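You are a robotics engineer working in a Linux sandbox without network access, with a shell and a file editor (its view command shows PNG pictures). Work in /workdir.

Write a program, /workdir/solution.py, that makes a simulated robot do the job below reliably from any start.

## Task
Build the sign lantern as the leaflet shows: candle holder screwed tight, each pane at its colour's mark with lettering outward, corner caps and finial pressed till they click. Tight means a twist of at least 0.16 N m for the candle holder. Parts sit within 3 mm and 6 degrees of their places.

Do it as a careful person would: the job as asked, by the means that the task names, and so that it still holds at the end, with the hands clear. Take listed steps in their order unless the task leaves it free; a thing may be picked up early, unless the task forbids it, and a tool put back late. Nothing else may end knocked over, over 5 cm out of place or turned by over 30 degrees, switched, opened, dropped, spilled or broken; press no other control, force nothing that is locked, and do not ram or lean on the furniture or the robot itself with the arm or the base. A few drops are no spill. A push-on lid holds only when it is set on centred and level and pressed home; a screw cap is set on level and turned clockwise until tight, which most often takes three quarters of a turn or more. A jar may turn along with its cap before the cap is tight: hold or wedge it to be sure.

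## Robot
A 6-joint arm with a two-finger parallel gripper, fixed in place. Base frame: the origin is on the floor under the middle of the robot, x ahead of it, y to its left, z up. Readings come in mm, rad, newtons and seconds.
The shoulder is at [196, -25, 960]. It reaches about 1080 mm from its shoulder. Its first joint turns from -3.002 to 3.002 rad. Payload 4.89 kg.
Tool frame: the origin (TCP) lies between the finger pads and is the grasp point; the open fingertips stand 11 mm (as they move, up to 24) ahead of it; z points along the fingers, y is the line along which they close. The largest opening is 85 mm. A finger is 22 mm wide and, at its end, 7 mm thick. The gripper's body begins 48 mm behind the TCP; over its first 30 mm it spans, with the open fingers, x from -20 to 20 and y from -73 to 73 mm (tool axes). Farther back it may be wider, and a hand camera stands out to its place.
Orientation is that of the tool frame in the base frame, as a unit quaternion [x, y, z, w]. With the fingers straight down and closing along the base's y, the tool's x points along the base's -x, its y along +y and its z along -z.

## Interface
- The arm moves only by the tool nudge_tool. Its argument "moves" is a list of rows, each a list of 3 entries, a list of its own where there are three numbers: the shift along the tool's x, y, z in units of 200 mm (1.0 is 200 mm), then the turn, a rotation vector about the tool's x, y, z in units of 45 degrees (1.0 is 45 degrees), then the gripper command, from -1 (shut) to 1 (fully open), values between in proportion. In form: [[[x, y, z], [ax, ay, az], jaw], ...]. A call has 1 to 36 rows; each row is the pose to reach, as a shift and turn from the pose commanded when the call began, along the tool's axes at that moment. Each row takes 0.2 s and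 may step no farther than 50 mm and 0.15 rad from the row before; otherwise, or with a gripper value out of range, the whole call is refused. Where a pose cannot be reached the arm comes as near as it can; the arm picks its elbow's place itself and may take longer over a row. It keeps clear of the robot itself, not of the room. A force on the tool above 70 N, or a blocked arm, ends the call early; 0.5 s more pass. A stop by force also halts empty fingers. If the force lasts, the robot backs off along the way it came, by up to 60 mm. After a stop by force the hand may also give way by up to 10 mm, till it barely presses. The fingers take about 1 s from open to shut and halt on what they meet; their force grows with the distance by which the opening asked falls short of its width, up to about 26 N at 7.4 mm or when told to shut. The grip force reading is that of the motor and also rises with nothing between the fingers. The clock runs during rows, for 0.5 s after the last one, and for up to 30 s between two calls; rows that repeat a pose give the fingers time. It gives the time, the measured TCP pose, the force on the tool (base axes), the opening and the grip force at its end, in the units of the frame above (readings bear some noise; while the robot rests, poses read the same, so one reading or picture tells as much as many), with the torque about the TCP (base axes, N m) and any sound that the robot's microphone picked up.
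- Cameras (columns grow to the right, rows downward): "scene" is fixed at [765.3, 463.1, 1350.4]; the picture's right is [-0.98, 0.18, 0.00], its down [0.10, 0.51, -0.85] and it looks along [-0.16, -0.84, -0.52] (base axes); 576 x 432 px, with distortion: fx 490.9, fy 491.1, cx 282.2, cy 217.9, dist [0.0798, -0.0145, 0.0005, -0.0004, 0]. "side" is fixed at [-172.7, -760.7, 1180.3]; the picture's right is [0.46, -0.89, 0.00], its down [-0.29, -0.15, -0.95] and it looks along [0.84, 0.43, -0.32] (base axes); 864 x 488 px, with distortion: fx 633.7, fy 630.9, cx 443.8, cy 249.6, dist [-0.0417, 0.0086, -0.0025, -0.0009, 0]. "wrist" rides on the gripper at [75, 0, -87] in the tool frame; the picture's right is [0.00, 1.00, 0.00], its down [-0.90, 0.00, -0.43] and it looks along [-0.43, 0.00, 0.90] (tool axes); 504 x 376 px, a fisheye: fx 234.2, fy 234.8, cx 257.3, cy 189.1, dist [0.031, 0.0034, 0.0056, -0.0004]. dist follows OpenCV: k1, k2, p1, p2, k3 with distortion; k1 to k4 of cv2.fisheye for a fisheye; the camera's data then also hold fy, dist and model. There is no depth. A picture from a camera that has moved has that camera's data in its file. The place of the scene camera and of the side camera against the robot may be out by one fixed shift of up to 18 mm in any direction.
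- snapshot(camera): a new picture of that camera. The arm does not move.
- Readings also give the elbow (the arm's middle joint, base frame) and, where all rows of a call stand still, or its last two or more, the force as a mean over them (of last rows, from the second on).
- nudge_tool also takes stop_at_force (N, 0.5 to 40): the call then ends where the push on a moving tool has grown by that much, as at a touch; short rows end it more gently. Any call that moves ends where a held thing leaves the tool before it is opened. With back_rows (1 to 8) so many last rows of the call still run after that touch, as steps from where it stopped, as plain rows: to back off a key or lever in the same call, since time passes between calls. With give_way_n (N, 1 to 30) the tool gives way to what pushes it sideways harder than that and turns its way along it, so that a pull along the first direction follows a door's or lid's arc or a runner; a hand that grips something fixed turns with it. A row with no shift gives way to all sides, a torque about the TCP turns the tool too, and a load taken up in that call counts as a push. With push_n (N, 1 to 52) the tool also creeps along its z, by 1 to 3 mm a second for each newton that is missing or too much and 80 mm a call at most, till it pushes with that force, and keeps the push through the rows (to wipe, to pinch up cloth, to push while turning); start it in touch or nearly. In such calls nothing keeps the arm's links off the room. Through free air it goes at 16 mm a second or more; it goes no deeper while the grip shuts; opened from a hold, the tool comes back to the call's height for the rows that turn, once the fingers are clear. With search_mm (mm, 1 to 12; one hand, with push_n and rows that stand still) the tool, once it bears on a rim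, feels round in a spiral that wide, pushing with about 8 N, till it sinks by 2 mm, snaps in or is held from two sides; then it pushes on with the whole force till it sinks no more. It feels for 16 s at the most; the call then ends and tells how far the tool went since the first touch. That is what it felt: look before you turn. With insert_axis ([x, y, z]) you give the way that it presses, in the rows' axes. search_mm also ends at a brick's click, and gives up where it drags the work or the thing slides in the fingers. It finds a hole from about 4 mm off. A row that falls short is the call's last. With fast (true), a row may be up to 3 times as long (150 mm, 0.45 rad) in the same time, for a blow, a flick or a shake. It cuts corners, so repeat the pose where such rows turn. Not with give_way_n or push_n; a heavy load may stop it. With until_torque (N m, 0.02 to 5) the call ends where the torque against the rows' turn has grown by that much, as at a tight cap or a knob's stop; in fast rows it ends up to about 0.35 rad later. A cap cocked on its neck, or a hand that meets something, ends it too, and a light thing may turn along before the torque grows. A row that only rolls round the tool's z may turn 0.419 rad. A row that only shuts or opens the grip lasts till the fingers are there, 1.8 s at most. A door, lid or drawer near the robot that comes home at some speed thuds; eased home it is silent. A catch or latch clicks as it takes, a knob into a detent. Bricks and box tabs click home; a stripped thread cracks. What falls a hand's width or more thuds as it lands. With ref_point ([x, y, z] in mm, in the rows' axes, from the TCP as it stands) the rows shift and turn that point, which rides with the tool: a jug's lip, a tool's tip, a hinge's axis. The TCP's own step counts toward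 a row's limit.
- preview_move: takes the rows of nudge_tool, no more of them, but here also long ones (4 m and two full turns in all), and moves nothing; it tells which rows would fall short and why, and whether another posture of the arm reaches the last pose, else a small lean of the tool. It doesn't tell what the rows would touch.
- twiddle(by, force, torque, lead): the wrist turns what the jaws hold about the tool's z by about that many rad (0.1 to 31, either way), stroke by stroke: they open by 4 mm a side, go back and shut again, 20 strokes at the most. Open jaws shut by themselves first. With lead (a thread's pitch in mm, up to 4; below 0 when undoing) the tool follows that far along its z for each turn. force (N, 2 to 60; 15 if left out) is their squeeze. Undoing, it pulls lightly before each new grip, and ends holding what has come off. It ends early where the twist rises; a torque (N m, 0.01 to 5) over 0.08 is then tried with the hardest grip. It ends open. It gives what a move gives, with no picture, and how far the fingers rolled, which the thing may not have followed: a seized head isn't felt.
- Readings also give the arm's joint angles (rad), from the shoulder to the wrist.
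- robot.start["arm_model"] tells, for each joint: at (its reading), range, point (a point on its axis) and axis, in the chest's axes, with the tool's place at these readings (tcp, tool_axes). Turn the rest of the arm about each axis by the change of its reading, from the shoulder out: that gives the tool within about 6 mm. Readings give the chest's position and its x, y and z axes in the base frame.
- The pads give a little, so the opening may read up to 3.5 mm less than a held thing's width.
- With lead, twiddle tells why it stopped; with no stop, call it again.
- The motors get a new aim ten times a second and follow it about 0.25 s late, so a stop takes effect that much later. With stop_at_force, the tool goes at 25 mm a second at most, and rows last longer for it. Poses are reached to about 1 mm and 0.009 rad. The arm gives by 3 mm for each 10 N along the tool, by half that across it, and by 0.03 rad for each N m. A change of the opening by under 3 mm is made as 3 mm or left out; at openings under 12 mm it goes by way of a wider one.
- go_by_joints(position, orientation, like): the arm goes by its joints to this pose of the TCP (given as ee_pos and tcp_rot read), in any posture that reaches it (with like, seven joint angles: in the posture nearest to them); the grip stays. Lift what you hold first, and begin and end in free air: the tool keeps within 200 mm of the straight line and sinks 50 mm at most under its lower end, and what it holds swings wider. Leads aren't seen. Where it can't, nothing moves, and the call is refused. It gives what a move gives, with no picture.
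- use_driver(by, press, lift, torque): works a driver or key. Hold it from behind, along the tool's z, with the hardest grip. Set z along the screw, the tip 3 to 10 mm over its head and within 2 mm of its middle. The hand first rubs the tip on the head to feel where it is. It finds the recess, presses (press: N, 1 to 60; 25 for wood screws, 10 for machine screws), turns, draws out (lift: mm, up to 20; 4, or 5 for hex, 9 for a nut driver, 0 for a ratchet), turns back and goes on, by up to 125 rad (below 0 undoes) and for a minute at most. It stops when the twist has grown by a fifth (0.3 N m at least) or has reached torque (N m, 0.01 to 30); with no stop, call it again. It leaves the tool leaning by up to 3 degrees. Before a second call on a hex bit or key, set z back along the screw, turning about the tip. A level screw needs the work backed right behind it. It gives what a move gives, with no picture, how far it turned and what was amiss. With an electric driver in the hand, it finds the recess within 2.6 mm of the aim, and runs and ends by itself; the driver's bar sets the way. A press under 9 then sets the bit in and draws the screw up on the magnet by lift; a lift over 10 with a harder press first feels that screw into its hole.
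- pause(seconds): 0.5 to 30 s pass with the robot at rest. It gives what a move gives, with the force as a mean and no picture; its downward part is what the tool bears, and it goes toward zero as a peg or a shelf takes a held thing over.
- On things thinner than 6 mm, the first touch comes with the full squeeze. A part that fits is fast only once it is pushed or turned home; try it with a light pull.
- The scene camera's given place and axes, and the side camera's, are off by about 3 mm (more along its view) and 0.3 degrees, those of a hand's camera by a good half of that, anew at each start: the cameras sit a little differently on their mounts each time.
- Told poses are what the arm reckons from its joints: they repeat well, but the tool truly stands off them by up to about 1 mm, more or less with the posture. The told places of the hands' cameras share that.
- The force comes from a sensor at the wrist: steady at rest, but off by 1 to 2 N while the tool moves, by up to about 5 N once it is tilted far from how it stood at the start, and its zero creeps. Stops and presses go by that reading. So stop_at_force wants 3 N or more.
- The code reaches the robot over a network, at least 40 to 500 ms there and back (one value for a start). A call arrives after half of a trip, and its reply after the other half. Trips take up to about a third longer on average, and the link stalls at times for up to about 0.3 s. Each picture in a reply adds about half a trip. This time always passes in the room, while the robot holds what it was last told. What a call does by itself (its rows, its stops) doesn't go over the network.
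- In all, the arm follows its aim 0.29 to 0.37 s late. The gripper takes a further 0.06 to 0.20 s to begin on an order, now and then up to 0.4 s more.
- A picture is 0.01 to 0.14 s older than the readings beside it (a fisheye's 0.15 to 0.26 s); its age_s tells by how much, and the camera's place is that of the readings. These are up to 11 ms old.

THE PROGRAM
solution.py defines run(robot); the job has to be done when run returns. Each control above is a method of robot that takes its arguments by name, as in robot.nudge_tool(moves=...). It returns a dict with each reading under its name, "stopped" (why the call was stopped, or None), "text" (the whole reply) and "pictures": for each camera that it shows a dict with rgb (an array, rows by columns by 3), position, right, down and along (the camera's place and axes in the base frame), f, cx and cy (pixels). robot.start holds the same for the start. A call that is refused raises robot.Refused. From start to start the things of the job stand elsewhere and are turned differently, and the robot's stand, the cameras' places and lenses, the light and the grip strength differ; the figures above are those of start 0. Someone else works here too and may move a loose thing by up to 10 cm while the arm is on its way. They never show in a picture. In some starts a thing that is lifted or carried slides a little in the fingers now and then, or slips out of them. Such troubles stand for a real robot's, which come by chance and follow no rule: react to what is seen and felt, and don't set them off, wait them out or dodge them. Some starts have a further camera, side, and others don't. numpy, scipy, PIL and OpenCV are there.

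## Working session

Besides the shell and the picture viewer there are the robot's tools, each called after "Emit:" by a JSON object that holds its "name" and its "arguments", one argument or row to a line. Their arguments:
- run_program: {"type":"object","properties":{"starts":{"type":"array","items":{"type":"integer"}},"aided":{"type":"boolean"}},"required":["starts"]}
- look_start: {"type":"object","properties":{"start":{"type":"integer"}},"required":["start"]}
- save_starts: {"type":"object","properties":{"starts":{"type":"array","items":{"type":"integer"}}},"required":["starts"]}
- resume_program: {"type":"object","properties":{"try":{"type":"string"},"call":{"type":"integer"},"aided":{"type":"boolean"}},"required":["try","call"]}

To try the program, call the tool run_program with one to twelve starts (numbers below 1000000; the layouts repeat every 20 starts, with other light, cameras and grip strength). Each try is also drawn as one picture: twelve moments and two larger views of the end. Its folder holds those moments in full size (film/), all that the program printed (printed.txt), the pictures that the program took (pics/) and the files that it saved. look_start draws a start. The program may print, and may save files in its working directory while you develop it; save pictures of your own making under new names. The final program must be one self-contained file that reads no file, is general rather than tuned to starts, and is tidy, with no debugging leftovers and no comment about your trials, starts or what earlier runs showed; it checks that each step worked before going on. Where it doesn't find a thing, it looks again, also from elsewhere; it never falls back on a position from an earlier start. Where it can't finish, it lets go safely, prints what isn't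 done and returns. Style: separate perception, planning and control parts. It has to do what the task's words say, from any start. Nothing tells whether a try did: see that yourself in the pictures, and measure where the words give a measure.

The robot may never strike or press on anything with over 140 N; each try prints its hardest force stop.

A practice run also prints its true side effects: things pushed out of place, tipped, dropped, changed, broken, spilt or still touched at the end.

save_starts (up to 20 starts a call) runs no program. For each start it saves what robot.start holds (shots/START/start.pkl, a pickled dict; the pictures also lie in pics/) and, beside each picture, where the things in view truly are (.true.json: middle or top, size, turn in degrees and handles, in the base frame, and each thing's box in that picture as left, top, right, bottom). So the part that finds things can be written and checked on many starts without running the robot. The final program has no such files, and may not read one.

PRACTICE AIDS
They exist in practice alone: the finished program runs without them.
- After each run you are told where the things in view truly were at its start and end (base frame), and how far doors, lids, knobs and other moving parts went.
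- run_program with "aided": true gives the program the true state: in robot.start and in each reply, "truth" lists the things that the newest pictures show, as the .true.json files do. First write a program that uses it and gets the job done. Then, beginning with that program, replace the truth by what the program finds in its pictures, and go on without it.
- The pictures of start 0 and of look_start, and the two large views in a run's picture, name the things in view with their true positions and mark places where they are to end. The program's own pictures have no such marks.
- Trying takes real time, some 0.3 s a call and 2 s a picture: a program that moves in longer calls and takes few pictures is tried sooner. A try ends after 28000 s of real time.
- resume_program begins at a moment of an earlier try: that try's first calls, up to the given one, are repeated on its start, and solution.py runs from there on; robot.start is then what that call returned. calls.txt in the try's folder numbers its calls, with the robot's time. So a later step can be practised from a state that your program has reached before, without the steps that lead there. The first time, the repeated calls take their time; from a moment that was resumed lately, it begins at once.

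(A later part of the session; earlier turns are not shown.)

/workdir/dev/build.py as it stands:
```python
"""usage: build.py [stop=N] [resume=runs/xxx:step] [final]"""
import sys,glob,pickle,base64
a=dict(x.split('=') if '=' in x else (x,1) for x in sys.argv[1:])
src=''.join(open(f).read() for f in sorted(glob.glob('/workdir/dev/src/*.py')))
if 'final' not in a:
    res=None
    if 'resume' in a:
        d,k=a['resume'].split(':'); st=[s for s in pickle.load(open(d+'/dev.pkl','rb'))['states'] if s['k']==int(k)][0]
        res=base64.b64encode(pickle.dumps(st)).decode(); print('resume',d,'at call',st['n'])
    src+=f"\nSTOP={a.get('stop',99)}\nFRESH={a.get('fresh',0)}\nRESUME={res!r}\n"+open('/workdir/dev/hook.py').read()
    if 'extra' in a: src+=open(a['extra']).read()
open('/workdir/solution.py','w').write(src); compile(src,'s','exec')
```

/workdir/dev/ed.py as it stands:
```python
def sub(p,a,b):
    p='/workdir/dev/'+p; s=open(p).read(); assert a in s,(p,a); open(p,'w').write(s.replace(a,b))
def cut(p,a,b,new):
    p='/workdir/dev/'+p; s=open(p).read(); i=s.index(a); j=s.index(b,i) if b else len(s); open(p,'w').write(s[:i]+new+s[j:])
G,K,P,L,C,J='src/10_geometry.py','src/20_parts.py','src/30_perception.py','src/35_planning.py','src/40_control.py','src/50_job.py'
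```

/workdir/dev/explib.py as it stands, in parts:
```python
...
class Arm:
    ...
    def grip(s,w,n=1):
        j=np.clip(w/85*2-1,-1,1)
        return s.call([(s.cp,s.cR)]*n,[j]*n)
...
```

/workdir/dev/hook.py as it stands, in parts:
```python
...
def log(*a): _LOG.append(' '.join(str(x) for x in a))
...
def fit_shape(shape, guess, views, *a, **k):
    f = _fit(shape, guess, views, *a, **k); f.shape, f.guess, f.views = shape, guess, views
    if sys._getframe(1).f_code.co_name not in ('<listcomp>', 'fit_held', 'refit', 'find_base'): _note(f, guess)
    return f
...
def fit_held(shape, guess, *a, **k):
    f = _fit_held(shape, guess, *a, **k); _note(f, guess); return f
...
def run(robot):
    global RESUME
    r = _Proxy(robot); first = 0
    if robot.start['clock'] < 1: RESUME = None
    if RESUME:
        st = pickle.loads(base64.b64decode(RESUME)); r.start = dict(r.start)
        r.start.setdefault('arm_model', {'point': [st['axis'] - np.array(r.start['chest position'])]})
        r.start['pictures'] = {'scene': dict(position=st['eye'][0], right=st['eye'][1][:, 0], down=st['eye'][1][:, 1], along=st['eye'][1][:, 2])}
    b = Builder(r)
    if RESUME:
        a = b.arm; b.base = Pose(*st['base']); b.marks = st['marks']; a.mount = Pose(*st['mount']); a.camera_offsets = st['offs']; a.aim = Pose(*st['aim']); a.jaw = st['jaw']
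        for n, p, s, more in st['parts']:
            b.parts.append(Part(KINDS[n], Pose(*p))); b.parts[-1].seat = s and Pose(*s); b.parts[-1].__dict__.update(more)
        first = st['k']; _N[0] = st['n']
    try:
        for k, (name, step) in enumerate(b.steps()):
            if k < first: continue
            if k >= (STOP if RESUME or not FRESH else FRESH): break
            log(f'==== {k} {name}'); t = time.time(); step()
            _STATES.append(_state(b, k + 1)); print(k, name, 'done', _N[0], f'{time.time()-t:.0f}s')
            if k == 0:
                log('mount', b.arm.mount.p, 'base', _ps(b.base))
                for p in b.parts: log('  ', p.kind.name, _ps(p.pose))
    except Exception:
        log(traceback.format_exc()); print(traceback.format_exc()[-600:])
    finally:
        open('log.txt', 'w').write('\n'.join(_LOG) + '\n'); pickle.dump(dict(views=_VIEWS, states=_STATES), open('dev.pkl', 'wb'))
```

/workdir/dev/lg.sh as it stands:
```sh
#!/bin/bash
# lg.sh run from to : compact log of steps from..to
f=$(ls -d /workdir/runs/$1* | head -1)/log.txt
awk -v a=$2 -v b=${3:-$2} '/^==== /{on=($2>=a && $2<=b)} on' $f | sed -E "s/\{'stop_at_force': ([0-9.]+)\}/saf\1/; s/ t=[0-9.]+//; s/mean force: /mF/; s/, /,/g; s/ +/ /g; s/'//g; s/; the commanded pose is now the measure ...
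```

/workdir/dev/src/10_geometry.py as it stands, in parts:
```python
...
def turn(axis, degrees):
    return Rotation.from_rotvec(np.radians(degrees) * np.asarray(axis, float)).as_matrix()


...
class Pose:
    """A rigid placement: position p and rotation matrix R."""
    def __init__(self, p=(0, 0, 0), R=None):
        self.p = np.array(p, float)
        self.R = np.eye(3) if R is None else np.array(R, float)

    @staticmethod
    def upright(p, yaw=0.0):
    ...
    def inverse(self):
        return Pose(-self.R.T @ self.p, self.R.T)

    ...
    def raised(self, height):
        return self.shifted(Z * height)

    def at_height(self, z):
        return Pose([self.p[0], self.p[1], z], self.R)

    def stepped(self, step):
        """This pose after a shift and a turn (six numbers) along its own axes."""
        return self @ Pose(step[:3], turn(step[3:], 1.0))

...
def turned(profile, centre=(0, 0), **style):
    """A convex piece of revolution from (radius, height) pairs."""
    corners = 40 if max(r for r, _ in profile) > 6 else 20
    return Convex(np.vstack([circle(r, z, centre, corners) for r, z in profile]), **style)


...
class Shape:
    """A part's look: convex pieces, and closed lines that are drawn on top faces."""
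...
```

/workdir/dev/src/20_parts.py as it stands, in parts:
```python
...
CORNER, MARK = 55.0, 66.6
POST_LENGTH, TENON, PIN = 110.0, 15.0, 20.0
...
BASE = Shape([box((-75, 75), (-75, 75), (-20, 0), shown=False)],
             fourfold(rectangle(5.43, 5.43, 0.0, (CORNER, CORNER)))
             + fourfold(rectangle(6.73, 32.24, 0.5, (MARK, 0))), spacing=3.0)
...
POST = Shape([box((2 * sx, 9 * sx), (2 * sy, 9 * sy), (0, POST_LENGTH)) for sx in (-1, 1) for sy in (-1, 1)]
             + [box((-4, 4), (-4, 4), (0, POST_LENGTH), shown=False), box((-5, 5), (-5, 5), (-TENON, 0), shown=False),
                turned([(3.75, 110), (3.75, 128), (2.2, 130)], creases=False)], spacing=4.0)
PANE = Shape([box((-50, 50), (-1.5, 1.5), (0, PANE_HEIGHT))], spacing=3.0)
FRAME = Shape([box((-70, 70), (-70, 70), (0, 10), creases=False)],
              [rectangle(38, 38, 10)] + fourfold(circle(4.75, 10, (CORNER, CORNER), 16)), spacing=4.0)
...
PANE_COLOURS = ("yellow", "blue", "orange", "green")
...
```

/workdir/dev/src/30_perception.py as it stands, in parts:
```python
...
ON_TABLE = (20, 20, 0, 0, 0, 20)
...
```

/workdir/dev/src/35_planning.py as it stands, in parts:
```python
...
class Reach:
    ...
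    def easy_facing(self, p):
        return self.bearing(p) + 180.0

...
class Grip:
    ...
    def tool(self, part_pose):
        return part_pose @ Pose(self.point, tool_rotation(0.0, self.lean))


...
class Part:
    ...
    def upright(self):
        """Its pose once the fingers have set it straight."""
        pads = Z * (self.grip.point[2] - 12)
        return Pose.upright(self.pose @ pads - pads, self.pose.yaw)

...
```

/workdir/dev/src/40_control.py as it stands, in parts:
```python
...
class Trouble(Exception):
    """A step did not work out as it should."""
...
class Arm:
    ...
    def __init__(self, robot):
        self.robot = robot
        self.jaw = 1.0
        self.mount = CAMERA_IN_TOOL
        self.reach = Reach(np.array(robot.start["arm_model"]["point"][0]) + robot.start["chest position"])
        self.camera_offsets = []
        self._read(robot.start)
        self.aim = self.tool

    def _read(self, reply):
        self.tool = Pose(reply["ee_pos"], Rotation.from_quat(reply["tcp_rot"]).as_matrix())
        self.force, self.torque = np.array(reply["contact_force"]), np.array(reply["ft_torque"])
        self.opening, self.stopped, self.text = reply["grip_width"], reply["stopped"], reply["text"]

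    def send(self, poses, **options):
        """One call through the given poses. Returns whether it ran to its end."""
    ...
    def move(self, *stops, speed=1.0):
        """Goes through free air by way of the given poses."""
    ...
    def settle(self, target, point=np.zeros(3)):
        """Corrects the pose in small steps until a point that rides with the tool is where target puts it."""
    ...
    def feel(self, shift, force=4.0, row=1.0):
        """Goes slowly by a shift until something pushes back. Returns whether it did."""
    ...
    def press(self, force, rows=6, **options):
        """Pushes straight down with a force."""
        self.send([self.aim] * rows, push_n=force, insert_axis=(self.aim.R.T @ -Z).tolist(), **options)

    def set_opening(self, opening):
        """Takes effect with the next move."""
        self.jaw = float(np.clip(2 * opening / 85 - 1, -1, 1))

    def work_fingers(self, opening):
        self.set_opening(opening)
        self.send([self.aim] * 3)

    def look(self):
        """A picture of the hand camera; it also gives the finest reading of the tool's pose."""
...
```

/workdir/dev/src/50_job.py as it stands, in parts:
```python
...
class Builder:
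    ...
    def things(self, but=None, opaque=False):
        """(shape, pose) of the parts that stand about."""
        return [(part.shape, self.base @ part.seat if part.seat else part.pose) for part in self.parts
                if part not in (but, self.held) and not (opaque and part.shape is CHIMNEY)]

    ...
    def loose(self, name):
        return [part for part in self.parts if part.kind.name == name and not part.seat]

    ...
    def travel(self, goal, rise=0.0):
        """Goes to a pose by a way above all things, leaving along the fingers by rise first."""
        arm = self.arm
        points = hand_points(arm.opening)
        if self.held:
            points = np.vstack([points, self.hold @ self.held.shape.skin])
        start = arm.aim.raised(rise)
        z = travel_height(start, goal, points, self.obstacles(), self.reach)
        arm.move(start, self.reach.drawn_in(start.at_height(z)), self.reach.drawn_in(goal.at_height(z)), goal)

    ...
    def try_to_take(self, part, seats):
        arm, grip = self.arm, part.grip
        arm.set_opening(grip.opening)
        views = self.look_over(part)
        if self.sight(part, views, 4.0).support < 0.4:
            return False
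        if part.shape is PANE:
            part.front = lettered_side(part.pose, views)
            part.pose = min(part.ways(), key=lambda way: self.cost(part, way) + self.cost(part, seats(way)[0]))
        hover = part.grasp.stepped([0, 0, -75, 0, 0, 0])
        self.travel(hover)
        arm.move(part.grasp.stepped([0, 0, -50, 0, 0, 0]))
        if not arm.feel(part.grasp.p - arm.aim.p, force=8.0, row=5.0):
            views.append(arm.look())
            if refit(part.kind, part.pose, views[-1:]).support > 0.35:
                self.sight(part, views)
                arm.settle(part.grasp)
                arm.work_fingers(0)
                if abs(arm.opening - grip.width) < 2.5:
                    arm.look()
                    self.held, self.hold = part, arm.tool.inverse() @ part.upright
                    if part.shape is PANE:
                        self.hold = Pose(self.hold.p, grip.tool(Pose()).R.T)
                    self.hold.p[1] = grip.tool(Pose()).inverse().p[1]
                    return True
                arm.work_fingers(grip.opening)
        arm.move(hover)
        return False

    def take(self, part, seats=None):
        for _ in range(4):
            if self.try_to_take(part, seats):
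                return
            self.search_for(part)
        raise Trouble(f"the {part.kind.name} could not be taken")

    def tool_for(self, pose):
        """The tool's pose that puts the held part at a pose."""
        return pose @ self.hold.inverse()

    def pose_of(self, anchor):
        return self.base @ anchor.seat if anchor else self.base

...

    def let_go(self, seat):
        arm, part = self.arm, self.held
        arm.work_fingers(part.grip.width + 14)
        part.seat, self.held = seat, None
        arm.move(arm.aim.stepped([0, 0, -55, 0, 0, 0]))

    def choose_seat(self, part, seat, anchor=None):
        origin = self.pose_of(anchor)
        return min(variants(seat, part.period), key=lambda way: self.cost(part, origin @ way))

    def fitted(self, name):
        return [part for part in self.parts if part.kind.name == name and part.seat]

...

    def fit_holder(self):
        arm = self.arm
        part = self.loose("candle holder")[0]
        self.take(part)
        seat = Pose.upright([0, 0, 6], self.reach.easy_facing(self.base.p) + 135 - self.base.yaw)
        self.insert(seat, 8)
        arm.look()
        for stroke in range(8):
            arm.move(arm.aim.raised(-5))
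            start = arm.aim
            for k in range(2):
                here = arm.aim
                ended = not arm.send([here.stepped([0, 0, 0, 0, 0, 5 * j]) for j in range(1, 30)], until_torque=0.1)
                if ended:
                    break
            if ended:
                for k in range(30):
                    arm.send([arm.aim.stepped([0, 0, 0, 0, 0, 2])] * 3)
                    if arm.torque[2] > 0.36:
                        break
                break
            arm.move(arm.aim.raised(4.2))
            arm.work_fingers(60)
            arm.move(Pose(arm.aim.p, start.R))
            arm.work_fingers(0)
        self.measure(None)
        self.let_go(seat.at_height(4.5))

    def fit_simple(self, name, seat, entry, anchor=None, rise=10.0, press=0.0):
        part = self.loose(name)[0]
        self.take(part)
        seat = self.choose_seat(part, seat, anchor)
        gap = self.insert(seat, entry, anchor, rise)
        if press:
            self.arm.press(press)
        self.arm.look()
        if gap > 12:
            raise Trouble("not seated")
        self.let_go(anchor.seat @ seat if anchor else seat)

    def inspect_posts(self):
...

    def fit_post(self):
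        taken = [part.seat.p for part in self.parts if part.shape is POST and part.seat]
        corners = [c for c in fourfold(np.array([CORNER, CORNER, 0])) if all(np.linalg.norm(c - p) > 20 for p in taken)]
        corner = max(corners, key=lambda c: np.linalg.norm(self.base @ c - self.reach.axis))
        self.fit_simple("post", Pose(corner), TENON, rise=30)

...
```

```bash
cd /workdir; W=200 dev/lg.sh 014 10 10 | tail -n +13 | grep -v LOOK; W=330 dev/lg.sh 014 12 13 | grep -v LOOK; W=300 dev/lg.sh 014 14 16 | grep -E "press|feel|fit CAP"; W=330 dev/lg.sh 014 17 18 | grep -v LOOK
```

```text
 fit POST [ 462.2 -447.3 757.6] yaw 132.3 tilt 0.7 sup 0.80/614 d=[0.04,-0.19,-0.0] r=[-0.1 0. -1. ]
#257 travel.move n=23 p=[385.2,-672.9,968.9] r=73.1/0.0,0.0 F=[0.0,0.3,-0.9] T=[-0.06,-0.01,0.03] w=20.7/0.0 
#258 travel.move n=11 p=[355.8,-715.6,906.6] r=46.5/-0.0,0.1 F=[0.3,-0.2,-0.4] T=[0.03,0.02,0.02] w=20.7/0.0 
#260 travel.move n=11 p=[449.0,-805.2,906.4] r=46.5/-0.0,0.1 F=[-0.4,0.1,-0.3] T=[-0.06,-0.06,0.0] w=20.7/0.1 
 fit PANE [ 403.9 -762.1 733.6] yaw 46.2 tilt 1.4 sup 0.93/319 d=[1.05,-1.02,-0.0] r=[-1. -1. -0.]
 lettering 0.201
 lettering 0.011
#262 travel.move n=10 p=[402.3,-760.4,906.7] r=46.5/-0.0,0.1 F=[0.4,-0.3,-1.1] T=[0.03,0.03,0.0] w=20.7/0.0 
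#263 take.move n=5 p=[402.4,-760.5,881.4] r=46.5/-0.0,0.1 F=[-0.3,-0.1,-0.3] T=[-0.01,-0.07,0.02] w=20.7/0.0 
#264 take.feel n=10 saf8.0 p=[402.3,-760.5,831.0] r=46.5/-0.0,0.1 F=[0.2,0.2,-0.2] T=[-0.08,0.03,0.03] w=20.7/0.1 
 fit PANE [ 404.3 -761.7 733.6] yaw 46.2 tilt 1.3 sup 0.97/141 d=[0.41,0.4,0.0] r=[ 0.1 0.1 -0. ]
 fit PANE [ 404. -762.1 733.6] yaw 46.2 tilt 1.3 sup 0.93/459 d=[0.06,-0.01,0.0] r=[ 0. 0. -0.]
#266 take.work_fingers n=3 p=[402.9,-760.7,831.3] r=46.4/0.3,-0.1 F=[1.8,-1.5,-0.4] T=[-0.24,-0.16,-0.03] w=3.2/22.2 mF[1.27,-0.99,-0.24]
#268 travel.move n=27 p=[499.9,-487.2,1009.7] r=132.1/0.0,0.1 F=[-0.9,-0.4,-1.3] T=[0.05,-0.16,0.01] w=2.9/21.9 
#270 fit_pane.move n=5 p=[499.7,-487.5,990.1] r=132.1/0.0,0.1 F=[-0.1,0.1,-1.2] T=[-0.01,-0.05,0.0] w=2.9/22.6 
#272 fit_pane.feel n=10 saf4.0 p=[499.9,-487.0,970.3] r=132.1/0.0,0.1 F=[0.2,-0.2,-0.8] T=[0.04,0.04,0.04] w=2.9/21.9 
#273 settle.move n=5 p=[499.9,-488.0,970.2] r=132.1/0.0,0.1 F=[-0.1,0.4,-0.9] T=[-0.05,-0.01,0.05] w=2.9/22.1 
#275 fit_pane.move n=1 p=[499.9,-488.0,970.2] r=132.1/0.0,0.1 F=[0.2,0.4,-0.9] T=[-0.06,0.02,0.05] w=2.9/21.5 mF[0.16,0.42,-0.85]
#276 fit_pane.feel n=12 saf4.0 p=[499.8,-488.3,957.7] r=132.1/0.0,0.1 F=[-0.4,0.2,-1.0] T=[-0.07,-0.05,0.03] w=2.9/22.1 
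#277 fit_pane.feel n=36 saf6.0 p=[500.2,-488.1,855.1] r=132.1/0.0,0.1 F=[0.2,0.4,-0.2] T=[-0.09,0.0,0.04] w=2.9/22.1 stopped in row 36: force
#279 let_go.work_fingers n=3 p=[500.2,-488.1,855.1] r=132.1/0.0,0.1 F=[0.0,0.7,-0.1] T=[-0.11,0.0,0.03] w=16.7/0.1 mF[0.2,0.55,-0.24]
#280 let_go.move n=6 p=[500.0,-487.7,910.2] r=132.1/0.0,0.1 F=[-0.2,0.2,-0.9] T=[-0.05,-0.03,0.02] w=16.7/0.1 
==== 12 top frame
#312 travel.move n=27 p=[716.6,-241.0,926.7] r=203.9/-0.2,-0.0 F=[-0.3,-0.8,-0.5] T=[0.08,-0.06,0.03] w=50.0/0.1 
#313 travel.move n=11 p=[741.2,-221.7,835.0] r=222.6/-0.2,-0.1 F=[-0.4,-0.2,-0.1] T=[0.02,-0.06,0.01] w=50.0/0.0 
 fit FRAME [ 704.7 -182.7 741.6] yaw -137.0 tilt 0.0 sup 0.98/253 d=[-0.05,-0.14,0.0] r=[0. 0. 0.1]
#315 travel.move n=5 p=[741.2,-221.7,835.1] r=223.1/-0.2,-0.1 F=[-0.4,-0.1,-0.1] T=[-0.02,-0.06,0.01] w=50.0/0.0 
#316 take.move n=5 p=[741.3,-221.8,810.5] r=223.1/-0.2,-0.2 F=[-0.2,-0.2,0.0] T=[0.01,-0.05,0.02] w=50.0/0.1 
#317 take.feel n=10 saf8.0 p=[741.2,-221.7,760.3] r=223.1/-0.2,-0.2 F=[-0.5,0.1,0.3] T=[-0.02,-0.09,0.03] w=50.0/0.0 
 fit FRAME [ 704.6 -182.9 741.6] yaw -137.1 tilt 0.0 sup 0.84/215 d=[-0.1,-0.14,0.0] r=[ 0. 0. -0.1]
 fit FRAME [ 704.6 -182.8 741.6] yaw -137.0 tilt 0.0 sup 0.93/468 d=[-0.05,-0.09,0.0] r=[ 0. 0. -0.]
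#319 take.work_fingers n=3 p=[741.1,-221.7,760.3] r=223.1/-0.2,-0.2 F=[-0.4,-0.2,-0.3] T=[-0.03,-0.09,0.0] w=31.9/26.0 mF[-0.4,-0.03,0.49]
#321 travel.move n=27 p=[500.7,-488.1,931.5] r=132.1/-0.2,0.3 F=[-0.1,0.0,-1.1] T=[-0.05,0.01,0.02] w=31.9/26.7 
 fit FRAME [ 540.8 -451.7 912.8] yaw 132.0 tilt 0.3 sup 0.84/201 d=[0.0,-0.0,0.47] r=[0. 0. 0.]
 fit BASE [ 540.7 -452.1 757.6] yaw -49.3 tilt 0.0 sup 0.96/26 d=[-1.05,-0.15,0.0] r=[ 0. 0. -0.9]
#323 insert.move n=5 p=[499.9,-486.8,911.7] r=131.2/-0.3,0.4 F=[-0.3,-0.1,-0.8] T=[-0.03,-0.03,0.04] w=31.9/27.1 
 fit FRAME [ 540.4 -451.3 893. ] yaw 131.0 tilt 0.4 sup 0.88/201 d=[0.0,-0.0,0.46] r=[ 0. 0. -0.]
 fit BASE [ 540.6 -451.3 757.6] yaw -48.7 tilt 0.0 sup 1.00/25 d=[-0.11,0.75,0.0] r=[0. 0. 0.5]
#325 insert.feel n=32 saf4.0 p=[500.5,-487.1,886.5] r=131.2/-0.1,0.2 F=[-0.3,-0.6,0.6] T=[0.19,-0.04,0.05] w=31.9/27.0 stopped in row 29: force
#327 let_go.work_fingers n=3 p=[500.5,-487.1,886.5] r=131.2/-0.1,0.2 F=[-0.4,-0.8,0.2] T=[0.11,-0.06,0.03] w=46.0/0.0 mF[-0.08,-0.67,0.2]
#328 let_go.move n=6 p=[499.7,-486.9,941.5] r=131.2/-0.1,0.2 F=[0.2,-0.3,-0.9] T=[0.03,-0.01,0.01] w=46.0/0.1 
==== 13 corner cap
#329 travel.move n=16 p=[641.0,-305.1,834.5] r=149.7/-0.2,0.1 F=[0.0,-0.1,-0.4] T=[0.0,-0.02,0.02] w=34.8/0.0 
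 fit CAP [ 641.4 -305.3 733.6] yaw 150.0 tilt 0.0 sup 0.72/54 d=[-0.18,-0.11,0.0] r=[0. 0. 0.]
#331 travel.move n=5 p=[641.0,-305.1,834.6] r=149.7/-0.1,-0.1 F=[-0.2,0.1,-0.2] T=[-0.02,-0.04,0.01] w=34.8/0.0 mF[-0.16,0.08,-0.31]
#332 take.move n=5 p=[640.8,-304.9,809.7] r=149.7/-0.1,-0.1 F=[-0.3,-0.1,-0.2] T=[-0.01,-0.04,0.02] w=34.8/0.0 
#333 take.feel n=10 saf8.0 p=[640.5,-304.8,759.6] r=149.7/-0.2,0.1 F=[-0.2,-0.6,0.1] T=[0.05,-0.03,0.02] w=34.8/0.1 
 fit CAP [ 641.7 -305.9 733.6] yaw 150.0 tilt 0.0 sup 0.91/54 d=[0.29,-0.59,0.0] r=[0. 0. 0.]
 fit CAP [ 641.7 -305.8 733.6] yaw 150.0 tilt 0.0 sup 0.82/108 d=[0.25,-0.42,0.0] r=[0. 0. 0.]
#335 settle.move n=5 p=[641.7,-305.8,760.0] r=149.7/-0.1,-0.1 F=[-0.3,0.2,-0.1] T=[-0.07,-0.04,-0.01] w=34.8/0.0 
#336 take.work_fingers n=3 p=[641.7,-305.9,760.0] r=149.7/-0.1,-0.1 F=[-0.4,-0.1,0.1] T=[-0.05,-0.05,0.0] w=16.3/27.1 mF[-0.29,0.06,0.03]
#338 travel.move n=20 p=[617.4,-455.9,938.3] r=147.2/-0.2,0.1 F=[-0.1,-0.1,-0.8] T=[-0.01,-0.01,0.01] w=16.3/27.3 
 fit CAP [ 617.4 -456.2 912. ] yaw 147.5 tilt 0.2 sup 0.93/30 d=[-0.0,-0.0,-0.24] r=[0. 0. 0.]
 fit BASE [ 540.6 -451.3 757.6] yaw -48.7 tilt 0.0 sup 0.00/0 d=[0.0,0.0,0.0] r=[ 0. 0. -0.]
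#340 insert.move n=5 p=[617.5,-456.1,919.2] r=147.2/-0.2,0.1 F=[0.4,0.2,-0.3] T=[-0.03,0.04,0.01] w=16.3/26.9 
 fit CAP [ 617.4 -456.4 892.9] yaw 147.4 tilt 0.2 sup 0.87/30 d=[-0.0,-0.0,-0.19] r=[ 0. -0. -0.]
 fit BASE [ 540.6 -451.3 757.6] yaw -48.7 tilt 0.0 sup 0.00/0 d=[0.0,0.0,0.0] r=[ 0. 0. -0.]
#342 insert.feel n=22 saf4.0 p=[616.8,-456.6,913.7] r=147.2/-0.2,0.1 F=[0.1,-0.4,-0.5] T=[0.03,-0.01,0.03] w=16.3/26.5 stopped in row 9: force
#344 insert.press n=6 {push_n: 12,insert_axis: [-0.0,-0.0,1.0],search_mm: 3} p=[616.0,-455.9,905.2] r=147.8/-0.0,-0.1 F=[1.2,-1.4,7.6] T=[0.11,-0.05,0.0] w=16.3/26.6 mF[0.42,-0.2,7.11] | the tool went since the first touch: [-1.7,1.0,0.1]
#345 press n=6 {push_n: 25,insert_axis: [-0.0,-0.0,1.0]} p=[617.2,-456.3,902.2] r=147.4/0.0,0.0 F=[2.3,0.0,25.3] T=[0.12,-0.01,0.03] w=16.3/27.1 mF[2.08,-0.44,20.23] | heard: snap
#347 let_go.work_fingers n=3 p=[617.1,-456.3,901.5] r=147.4/0.0,0.0 F=[0.2,-0.1,0.1] T=[0.0,0.01,0.02] w=30.8/0.0 mF[0.15,-0.24,0.98]
#348 let_go.move n=6 p=[615.4,-455.1,944.5] r=147.4/0.0,0.0 F=[-0.2,-0.2,-0.7] T=[0.01,-0.04,0.01] w=30.8/0.1 
 fit CAP [ 570.7 -229.4 733.6] yaw 150.0 tilt 0.0 sup 0.87/52 d=[-0.23,0.15,0.0] r=[0. 0. 0.]
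#353 take.feel n=10 saf8.0 p=[570.6,-230.1,760.8] r=149.9/-0.2,0.2 F=[-0.5,-0.5,-0.5] T=[0.06,-0.08,0.01] w=34.8/0.2 
 fit CAP [ 570.5 -229.2 733.6] yaw 150.0 tilt 0.0 sup 0.89/54 d=[-0.16,0.18,0.0] r=[0. 0. 0.]
 fit CAP [ 570.6 -229.3 733.6] yaw 150.0 tilt 0.0 sup 0.88/106 d=[-0.1,0.1,0.0] r=[0. 0. 0.]
 fit CAP [ 535.7 -529. 913.3] yaw 131.1 tilt 0.3 sup 1.00/28 d=[0.0,0.0,0.36] r=[-0. -0. -0.]
 fit CAP [ 535.7 -529. 893.2] yaw 131.0 tilt 0.3 sup 0.97/29 d=[0.0,0.0,0.09] r=[-0. 0. 0.]
#362 insert.feel n=22 saf4.0 p=[535.7,-529.6,905.1] r=130.9/-0.3,0.1 F=[0.0,-0.2,0.2] T=[0.05,-0.05,0.04] w=16.3/27.0 stopped in row 19: force
#363 press n=6 {push_n: 25,insert_axis: [-0.0,0.0,1.0]} p=[536.6,-529.8,901.9] r=131.0/-0.0,-0.1 F=[-0.4,1.1,25.4] T=[0.19,-0.13,0.05] w=16.3/26.7 mF[0.16,0.57,18.15] | heard: snap
 fit CAP [ 676.8 -343.8 733.6] yaw 150.0 tilt 0.0 sup 0.85/52 d=[-0.07,-0.36,0.0] r=[0. 0. 0.]
#371 take.feel n=10 saf8.0 p=[677.6,-343.7,760.1] r=150.2/-0.2,-0.2 F=[-0.2,-0.4,0.1] T=[0.07,-0.03,0.03] w=34.8/0.0 
 fit CAP [ 676.8 -343.5 733.6] yaw 150.0 tilt 0.0 sup 0.98/54 d=[-0.03,0.23,0.0] r=[0. 0. 0.]
 fit CAP [ 676.8 -343.6 733.6] yaw 150.0 tilt 0.0 sup 0.93/106 d=[-0.02,0.17,0.0] r=[0. 0. 0.]
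 fit CAP [ 546.4 -373.2 912.8] yaw 144.6 tilt 0.4 sup 1.00/31 d=[-0.0,-0.0,0.32] r=[-0. 0. 0.]
 fit CAP [ 546.3 -374.6 892.8] yaw 144.6 tilt 0.4 sup 0.94/31 d=[-0.0,-0.0,0.33] r=[-0. 0. -0.]
#380 insert.feel n=21 saf4.0 p=[546.4,-374.5,905.5] r=144.7/-0.1,0.3 F=[0.1,-0.1,0.4] T=[-0.02,0.02,0.01] w=16.3/26.8 stopped in row 17: force
#381 press n=6 {push_n: 25,insert_axis: [-0.01,-0.0,1.0]} p=[547.1,-374.9,902.1] r=144.8/-0.0,-0.1 F=[-2.5,1.8,24.6] T=[0.07,0.11,0.02] w=16.3/26.7 mF[-1.29,1.08,18.32] | heard: snap
 fit CAP [ 606. -267.4 733.6] yaw 150.0 tilt 0.0 sup 0.90/52 d=[-0.32,-0.17,0.0] r=[0. 0. 0.]
#389 take.feel n=10 saf8.0 p=[605.9,-267.4,759.9] r=149.8/-0.1,0.0 F=[0.0,-0.2,-0.6] T=[0.04,-0.04,0.03] w=34.8/0.1 
 fit CAP [ 606. -267.5 733.6] yaw 150.0 tilt 0.0 sup 0.91/54 d=[0.03,-0.06,0.0] r=[0. 0. 0.]
 fit CAP [ 606. -267.5 733.6] yaw 150.0 tilt 0.0 sup 0.90/106 d=[0.01,-0.04,0.0] r=[0. 0. 0.]
 fit CAP [ 462. -447.3 912.5] yaw 133.6 tilt 1.0 sup 0.90/30 d=[0.0,-0.0,0.03] r=[-0. 0. -0.]
 fit CAP [ 461.9 -447.2 892.7] yaw 133.6 tilt 1.0 sup 0.93/30 d=[0.0,-0.0,0.01] r=[-0. 0. 0.]
#397 insert.feel n=22 saf4.0 p=[462.7,-447.2,905.7] r=133.3/-1.0,0.3 F=[-0.1,-0.5,0.6] T=[0.07,-0.06,0.01] w=16.3/27.0 stopped in row 18: force
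#398 press n=6 {push_n: 25,insert_axis: [-0.01,0.01,1.0]} p=[463.6,-447.9,902.3] r=133.4/-0.5,0.1 F=[-0.7,1.7,24.1] T=[0.21,-0.24,0.04] w=16.3/26.9 mF[-0.14,1.34,18.2] | heard: snap
==== 17 roof
#402 travel.move n=16 p=[251.7,-615.6,873.6] r=136.4/0.0,0.1 F=[-0.3,-0.4,-0.1] T=[0.05,-0.06,0.02] w=37.6/0.0 
 fit ROOF [ 249.3 -613.8 733.6] yaw 136.2 tilt 0.0 sup 0.94/207 d=[-2.02,2.2,0.0] r=[ 0. 0. -0.1]
#404 travel.move n=5 p=[249.3,-613.5,873.6] r=136.4/0.0,0.1 F=[0.2,-0.7,-0.6] T=[0.1,0.03,0.02] w=37.6/0.1 
#405 take.move n=5 p=[249.8,-613.6,848.7] r=136.4/0.0,0.1 F=[-0.2,-0.5,0.1] T=[0.05,-0.05,0.03] w=37.6/0.1 
#406 take.feel n=10 saf8.0 p=[249.8,-613.7,798.6] r=136.4/0.0,0.1 F=[-0.1,-0.6,0.0] T=[0.08,-0.03,0.0] w=37.6/0.0 
 fit ROOF [ 249.3 -613.7 733.6] yaw 136.5 tilt 0.0 sup 0.93/167 d=[0.05,0.11,0.0] r=[0. 0. 0.2]
 fit ROOF [ 249.3 -613.7 733.6] yaw 136.3 tilt 0.0 sup 0.93/374 d=[0.02,0.06,0.0] r=[0. 0. 0.1]
#408 take.work_fingers n=3 p=[249.8,-613.7,798.7] r=136.4/0.0,0.1 F=[0.0,-0.4,0.2] T=[0.03,-0.02,0.01] w=19.9/27.0 mF[-0.08,-0.4,0.09]
#410 travel.move n=23 p=[542.3,-451.5,968.6] r=131.6/0.3,0.1 F=[-0.4,-0.5,-1.2] T=[0.05,-0.09,-0.01] w=19.9/27.0 
 fit ROOF [ 542.4 -451.4 903.5] yaw 131.5 tilt 0.3 sup 0.81/145 d=[-0.0,-0.0,0.15] r=[ 0. 0. -0.]
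 fit BASE [ 541.6 -452. 757.6] yaw -48.2 tilt 0.8 sup 1.00/25 d=[0.13,0.06,0.0] r=[0. 0. 0.4]
 fit FRAME [ 541.1 -451.9 867.6] yaw 131.5 tilt 1.3 sup 0.93/124 d=[-0.52,0.01,0.0] r=[ 0. 0. -0.3]
#412 insert.move n=5 p=[541.3,-451.8,948.3] r=131.6/0.3,0.1 F=[-0.4,-0.4,-0.8] T=[0.06,-0.07,0.02] w=19.9/27.5 
 fit ROOF [ 541.5 -451.7 883.2] yaw 131.5 tilt 0.3 sup 0.90/145 d=[-0.0,-0.0,0.15] r=[ 0. -0. 0.]
 fit BASE [ 542.1 -451.4 757.6] yaw -47.9 tilt 1.3 sup 1.00/25 d=[0.51,0.59,0.0] r=[0. 0. 0.3]
 fit FRAME [ 541.3 -452.5 867.5] yaw 131.7 tilt 3.6 sup 0.74/104 d=[-0.32,-1.12,0.0] r=[ 0. 0. -0.1]
#414 settle.move n=5 p=[541.1,-452.7,948.0] r=131.6/0.3,0.1 F=[-0.5,0.0,-1.2] T=[0.0,-0.06,0.03] w=19.9/26.7 
#415 insert.feel n=20 saf4.0 p=[541.3,-452.9,935.8] r=131.6/0.3,0.0 F=[-0.7,-0.5,0.3] T=[0.06,-0.09,0.03] w=19.9/26.2 stopped in row 16: force
#417 let_go.work_fingers n=3 p=[541.3,-452.9,935.8] r=131.6/0.3,0.0 F=[-0.8,-0.6,-0.1] T=[0.08,-0.13,0.03] w=34.0/0.1 mF[-0.66,-0.63,-0.1]
#418 let_go.move n=6 p=[541.2,-452.5,990.4] r=131.6/0.3,0.0 F=[-0.2,-1.0,-1.0] T=[0.13,-0.01,-0.01] w=34.0/0.2 
==== 18 finial
#419 travel.move n=17 p=[335.3,-498.6,835.7] r=120.0/-0.1,0.1 F=[-0.1,-0.6,-0.3] T=[0.08,-0.03,0.02] w=42.8/0.0 
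 fit FINIAL [ 334.1 -496.5 733.6] yaw 120.0 tilt 0.0 sup 0.84/68 d=[-1.67,1.99,0.0] r=[ 0. 0. -0.]
#421 travel.move n=5 p=[333.9,-496.6,835.7] r=120.0/-0.1,0.1 F=[-0.2,-0.7,-0.2] T=[0.08,-0.05,0.01] w=42.8/0.0 
#422 take.move n=5 p=[333.8,-496.4,811.0] r=120.0/-0.1,0.1 F=[-0.8,-0.7,0.1] T=[0.1,-0.14,0.05] w=42.8/0.0 
#423 take.feel n=10 saf8.0 p=[333.7,-496.4,760.6] r=120.0/-0.1,0.1 F=[-0.4,-0.4,-0.1] T=[0.06,-0.09,0.02] w=42.8/0.1 
 fit FINIAL [ 333.9 -496.3 733.6] yaw 120.0 tilt 0.0 sup 0.63/84 d=[-0.19,0.21,0.0] r=[0. 0. 0.]
 fit FINIAL [ 334.1 -496.5 733.6] yaw 120.0 tilt 0.0 sup 0.79/152 d=[-0.05,-0.01,0.0] r=[0. 0. 0.]
#425 take.work_fingers n=3 p=[333.7,-496.3,760.8] r=120.0/-0.1,0.1 F=[-0.5,-0.4,0.7] T=[0.1,-0.11,0.02] w=23.9/27.0 mF[-0.33,-0.26,0.33]
#427 travel.move n=23 p=[540.8,-451.5,983.9] r=131.6/-0.3,-0.0 F=[-0.7,-1.0,-0.9] T=[0.15,-0.11,0.04] w=23.9/26.9 
 fit FINIAL [ 541. -451.9 956.5] yaw 131.6 tilt 0.3 sup 0.79/64 d=[-0.0,-0.0,-0.18] r=[-0. 0. 0.]
 fit BASE [ 541.8 -451.7 757.6] yaw -48.3 tilt 2.3 sup 1.00/25 d=[-0.29,-0.36,0.0] r=[ 0. 0. -0.4]
 fit ROOF [ 542.1 -453.8 868.9] yaw 132.9 tilt 7.7 sup 0.72/141 d=[1.15,-0.95,0.0] r=[0. 0. 1.5]
#429 insert.move n=5 p=[541.7,-453.1,963.0] r=132.5/-0.3,-0.0 F=[-0.2,-0.1,-0.5] T=[-0.01,-0.04,0.01] w=23.9/26.9 
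 fit FINIAL [ 542. -453.4 936.1] yaw 132.5 tilt 0.3 sup 0.82/64 d=[0.0,0.0,0.04] r=[-0. -0. 0.]
 fit BASE [ 541.5 -452.1 757.6] yaw -48.8 tilt 4.0 sup 1.00/25 d=[-0.31,-0.42,0.0] r=[ 0. 0. -0.6]
 fit ROOF [ 542.9 -455.4 868.5] yaw 131.6 tilt 15.5 sup 0.36/113 d=[1.1,-1.18,0.0] r=[ 0. 0. -1.3]
#431 settle.move n=5 p=[543.0,-455.2,961.0] r=131.5/-0.3,-0.0 F=[-0.6,-0.3,-0.3] T=[0.06,-0.06,0.0] w=23.9/26.2 
#432 settle.move n=5 p=[543.0,-455.2,960.9] r=130.5/-0.3,-0.0 F=[-0.1,0.1,-0.1] T=[-0.01,-0.03,0.03] w=23.9/26.6 
#433 insert.feel n=23 saf4.0 p=[543.0,-455.3,960.7] r=130.5/-0.3,-0.0 F=[-0.3,0.4,0.5] T=[-0.05,-0.05,0.02] w=23.9/26.3 stopped in row 4: force
#435 insert.press n=6 {push_n: 12,insert_axis: [-0.0,-0.0,0.99],search_mm: 3} p=[543.2,-452.1,950.8] r=130.3/-0.0,-0.1 F=[-0.7,-0.2,0.2] T=[0.08,-0.04,0.02] w=23.9/26.8 mF[-0.44,-0.17,7.33] | the tool went since the first touch: [0.4,3.2,-9.8] | heard: snap | stopped in row 6: it sank and bears again,or is held from two sides (=
#436 press n=6 {push_n: 25,insert_axis: [0.0,0.0,1.0]} p=[543.4,-452.4,950.8] r=130.3/0.2,-0.5 F=[-2.4,2.3,24.6] T=[0.17,-0.04,0.0] w=23.9/27.0 mF[-2.12,1.9,20.23]
#438 let_go.work_fingers n=3 p=[543.3,-452.2,950.9] r=130.3/0.2,-0.5 F=[-0.3,-0.6,0.1] T=[0.1,-0.07,0.02] w=38.4/0.1 mF[-0.25,-0.49,0.27]
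#439 let_go.move n=6 p=[543.5,-452.1,993.4] r=130.3/-0.2,-0.2 F=[-0.1,-0.6,-1.0] T=[0.07,-0.03,0.01] w=38.4/0.0 
```

View /workdir/runs/014_start21/film.png

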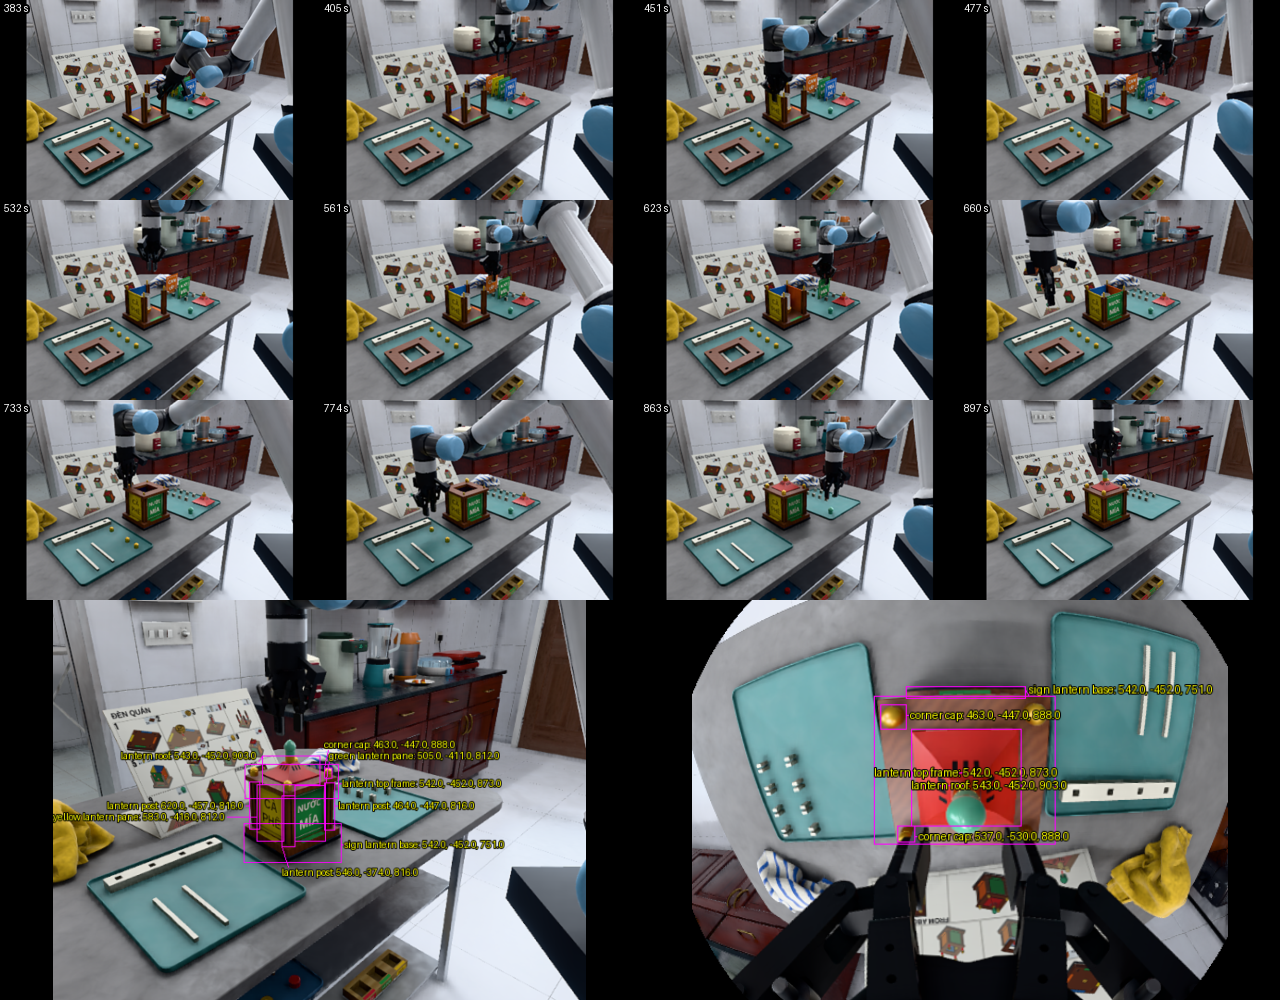

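```bash
cd /workdir
cat > tmp/e.py <<'E'
import sys; sys.path.insert(0,'dev')
from ed import *
sub(G,'''        self.R = np.eye(3) if R is None else np.array(R, float)
''','''        R = np.eye(3) if R is None else np.array(R, float)
        self.R = 1.5 * R - 0.5 * R @ R.T @ R        # keeps rounding errors from piling up
''')
sub(K,'''PANE = Shape(''','''POST_PIN = Shape([turned([(3.75, 120), (3.75, 128), (2.2, 130)], creases=False)], spacing=1.0)
PANE = Shape(''')
sub(C,'''        self.camera_offsets = []
''','''        self.camera_offsets = []
        self.sounds = []
''')
sub(C,'''reply["stopped"], reply["text"]
''','''reply["stopped"], reply["text"]
        self.sounds += [line for line in self.text.splitlines() if line.startswith("heard")]
''')
sub(C,'''    def set_opening(''','''    def roll(self, degrees, torque):
        """Turns about the fingers' line, clockwise from behind, until the twist grows by torque. Returns whether it did."""
        count = int(np.ceil(degrees / 9))
        return not self.send([self.aim.stepped([0, 0, 0, 0, 0, degrees * (k + 1) / count]) for k in range(count)],
                             until_torque=torque)

    def twist(self):
        """The torque against a clockwise turn, as a mean at rest."""
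        readings = []
        for _ in range(3):
            self.send([self.aim])
            readings.append(self.torque[2])
        return float(np.mean(readings))

    def heard_click(self):
        return any(word in sound for sound in self.sounds for word in ("snap", "click"))

    def set_opening(''')
cut(J,'    def pose_of(','    def let_go(','''    def pose_of(self, part):
        return self.base @ part.seat if part else self.base

    def locate_lantern(self, views):
        """Measures anew where the base stands, with all that is on it."""
        held = [(self.held.shape, views[-1].tool @ self.hold)] if self.held else []
        tops = self.fitted("top frame")
        anchor = tops[0] if tops else None
        fit = fit_shape(anchor.shape if anchor else BASE, self.pose_of(anchor), views, ON_TABLE,
                        self.things(but=anchor, opaque=True) + held)
        if fit.count > 50 and fit.support > 0.5:
            self.base = fit.pose @ anchor.seat.inverse() if anchor else fit.pose
        return fit.count <= 50 or fit.support > 0.5

    def measure(self, anchor):
        """Looks at the held part, at the lantern, and at the fitted part on which it is to go."""
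        view = self.arm.look()
        if self.held.shape is not PANE:
            fit = fit_held(self.held.shape, view.tool @ self.hold, view)
            if np.linalg.norm(fit.pose.p - (view.tool @ self.hold).p) > 1.5 and fit.support > 0.5:
                self.hold = view.tool.inverse() @ fit.pose
        if not self.locate_lantern([view]):
            raise Trouble("the lantern is not where it was")
        if anchor and anchor.shape is not FRAME:
            others = self.things(but=anchor, opaque=True) + [(self.held.shape, view.tool @ self.hold)]
            shape, yaw = (POST_PIN, 0) if anchor.shape is POST else (anchor.shape, 3)
            fit = fit_shape(shape, self.pose_of(anchor), [view], (1.5, 1.5, 0, 0, 0, yaw), others)
            if fit.count > 12 and fit.support > 0.5:
                anchor.seat = self.base.inverse() @ fit.pose

    def above(self, seat, anchor, height):
        """The tool's pose that holds the part at a height over its seat."""
        return self.tool_for((self.pose_of(anchor) @ seat).raised(height))

    def gap(self, seat, anchor):
        return self.arm.tool.p[2] - self.above(seat, anchor, 0).p[2]

    def insert(self, seat, entry, anchor=None):
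        """Lowers the held part onto a seat, into or over which it reaches by entry mm."""
        arm = self.arm
        for _ in range(4):
            self.travel(self.above(seat, anchor, entry + 28), rise=30)
            self.measure(anchor)
            arm.move(self.above(seat, anchor, entry + 5))
            self.measure(anchor)
            arm.settle(self.above(seat, anchor, entry + 5), self.hold.p)
            arm.feel(-Z * (self.gap(seat, anchor) + 6), row=1.0 if entry < 30 else 1.8)
            if self.gap(seat, anchor) > 3:
                arm.look()
                arm.press(12, search_mm=3)
            if self.gap(seat, anchor) < 3:
                return
        raise Trouble(f"the {self.held.kind.name} does not go into its place")

    def slide_in(self, seat):
        """Lowers the held pane between the pins and down the grooves of two posts."""
        arm = self.arm
        self.travel(self.above(seat, None, POST_LENGTH + PIN + 28), rise=30)
        self.measure(None)
        arm.settle(self.above(seat, None, POST_LENGTH + PIN + 28), self.hold.p)
        if arm.feel(-Z * (PIN + 23), force=3.0, row=1.5):
            arm.look()
            raise Trouble("pin")
        self.measure(None)
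        arm.settle(self.above(seat, None, POST_LENGTH + 5), self.hold.p)
        arm.look()
        middle = arm.aim
        for aside in (0, 0.8, -0.8, 1.6, -1.6):
            arm.move(middle.stepped([0, aside, 0, 0, 0, 0]))
            if not arm.feel(-12 * Z, force=3.0):
                break
            arm.look()
            arm.move(arm.aim.at_height(middle.p[2]))
        else:
            raise Trouble("not seated")
        arm.feel(-Z * (self.gap(seat, None) + 5), force=6.0, row=3.2)
        if self.gap(seat, None) > 15:
            raise Trouble("not seated")

''')
cut(J,'    def let_go(','    def choose_seat(','''    def let_go(self, seat):
        """Leaves the held part on its seat, and sees that it stands there."""
        arm, part = self.arm, self.held
        arm.work_fingers(part.grip.width + 14)
        part.seat, self.held = seat, None
        arm.move(arm.aim.stepped([0, 0, -55, 0, 0, 0]))
        fit_shape(part.shape, self.pose_of(part), [arm.look()], (2, 2, 2, 0, 0, 3 * bool(part.kind.symmetry)),
                  self.things(but=part, opaque=True))

''')
cut(J,'    def fit_holder(','    def fit_post(','''    def fit_holder(self):
        arm = self.arm
        part = self.loose("candle holder")[0]
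        self.take(part)
        self.insert(Pose.upright([0, 0, 6.4], self.reach.easy_facing(self.base.p) + 125 - self.base.yaw), 8)
        start = arm.aim
        slack = arm.twist()
        for _ in range(9):
            arm.move(arm.aim.raised(-4))
            if arm.roll(270, torque=0.14):
                break
            arm.move(arm.aim.raised(3.2))
            arm.work_fingers(60)
            arm.move(Pose(arm.aim.p, start.R))
            arm.work_fingers(0)
        for _ in range(15):
            arm.send([arm.aim.stepped([0, 0, 0, 0, 0, 3])])
            if arm.twist() - slack > 0.27:
                break
        self.let_go(Pose([0, 0, 3.5]))

    def put_on(self, name, seat, entry, anchor=None, click=False):
        arm = self.arm
        part = self.loose(name)[0]
        self.take(part)
        seat = self.choose_seat(part, seat, anchor)
        arm.sounds.clear()
        self.insert(seat, entry, anchor)
        for force in (14, 22, 30):
            if click and not arm.heard_click():
                arm.press(force, rows=3)
        self.let_go(anchor.seat @ seat if anchor else seat)
        if click and not arm.heard_click():
            raise Trouble("no click")

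    def fit_pane(self, colour):
        part = self.loose(f"{colour} pane")[0]

        def seat_for(way):
            outward = np.sign(part.front @ way.R[:, 1])
            return Pose(R=turn(Z, 90 * self.marks[colour])) @ Pose.upright([CORNER, 0, 0], -90 * outward)

        self.take(part, lambda way: [self.base @ seat_for(way)])
        self.slide_in(seat_for(part.pose))
        self.let_go(seat_for(part.pose))

    def fit_cap(self):
        taken = [part.seat.p for part in self.fitted("corner cap")]
        post = [post for post in self.fitted("post") if all(np.linalg.norm((post.seat.p - p)[:2]) > 20 for p in taken)][0]
        self.put_on("corner cap", Pose([0, 0, 120.7]), 10, anchor=post, click=True)

''')
cut(J,'        self.fit_simple("post"',None,'''        self.put_on("post", Pose(corner), TENON)

    def steps(self):
        yield "survey", self.survey
        yield "candle holder", self.fit_holder
        yield "candle", lambda: self.put_on("candle", Pose([0, 0, 17.5]), 12)
        yield "chimney", lambda: self.put_on("chimney", Pose([0, 0, 17.5]), 53)
        for k in range(4):
            yield "post", self.fit_post
        for colour in PANE_COLOURS:
            yield f"{colour} pane", functools.partial(self.fit_pane, colour)
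        yield "top frame", lambda: self.put_on("top frame", Pose([0, 0, POST_LENGTH]), PIN)
        for k in range(4):
            yield "corner cap", self.fit_cap
        yield "roof", lambda: self.put_on("roof", Pose([0, 0, 3.6]), 7, anchor=self.fitted("top frame")[0])
        yield "finial", lambda: self.put_on("finial", Pose([0, 0, 52.6]), 10, anchor=self.fitted("roof")[0], click=True)
''')
sub(J,'''            points = np.vstack([points, self.hold @ self.held.shape.skin])
''','''            skin = self.held.shape.skin
            points = np.vstack([points, self.hold @ skin, self.hold @ (skin - 15 * Z)])
''')
sub(J,'''        self.travel(hover)
        arm.move(part.grasp''','''        if part.shape is PANE:
            self.travel(hover)
        arm.move(hover, part.grasp''')
sub('hook.py',"""print(k, name, 'done', _N[0], f'{time.time()-t:.0f}s')""","""log(f'    step took {time.time()-t:.0f}s')""")
sub('hook.py',"""log(traceback.format_exc()); print(traceback.format_exc()[-600:])""","""log(traceback.format_exc()); print('FAILED in', k, name, traceback.format_exc()[-150:])
        try: b.arm.look()
        except Exception: pass""")
E
python tmp/e.py; python dev/build.py
```

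```text
(no output)
```

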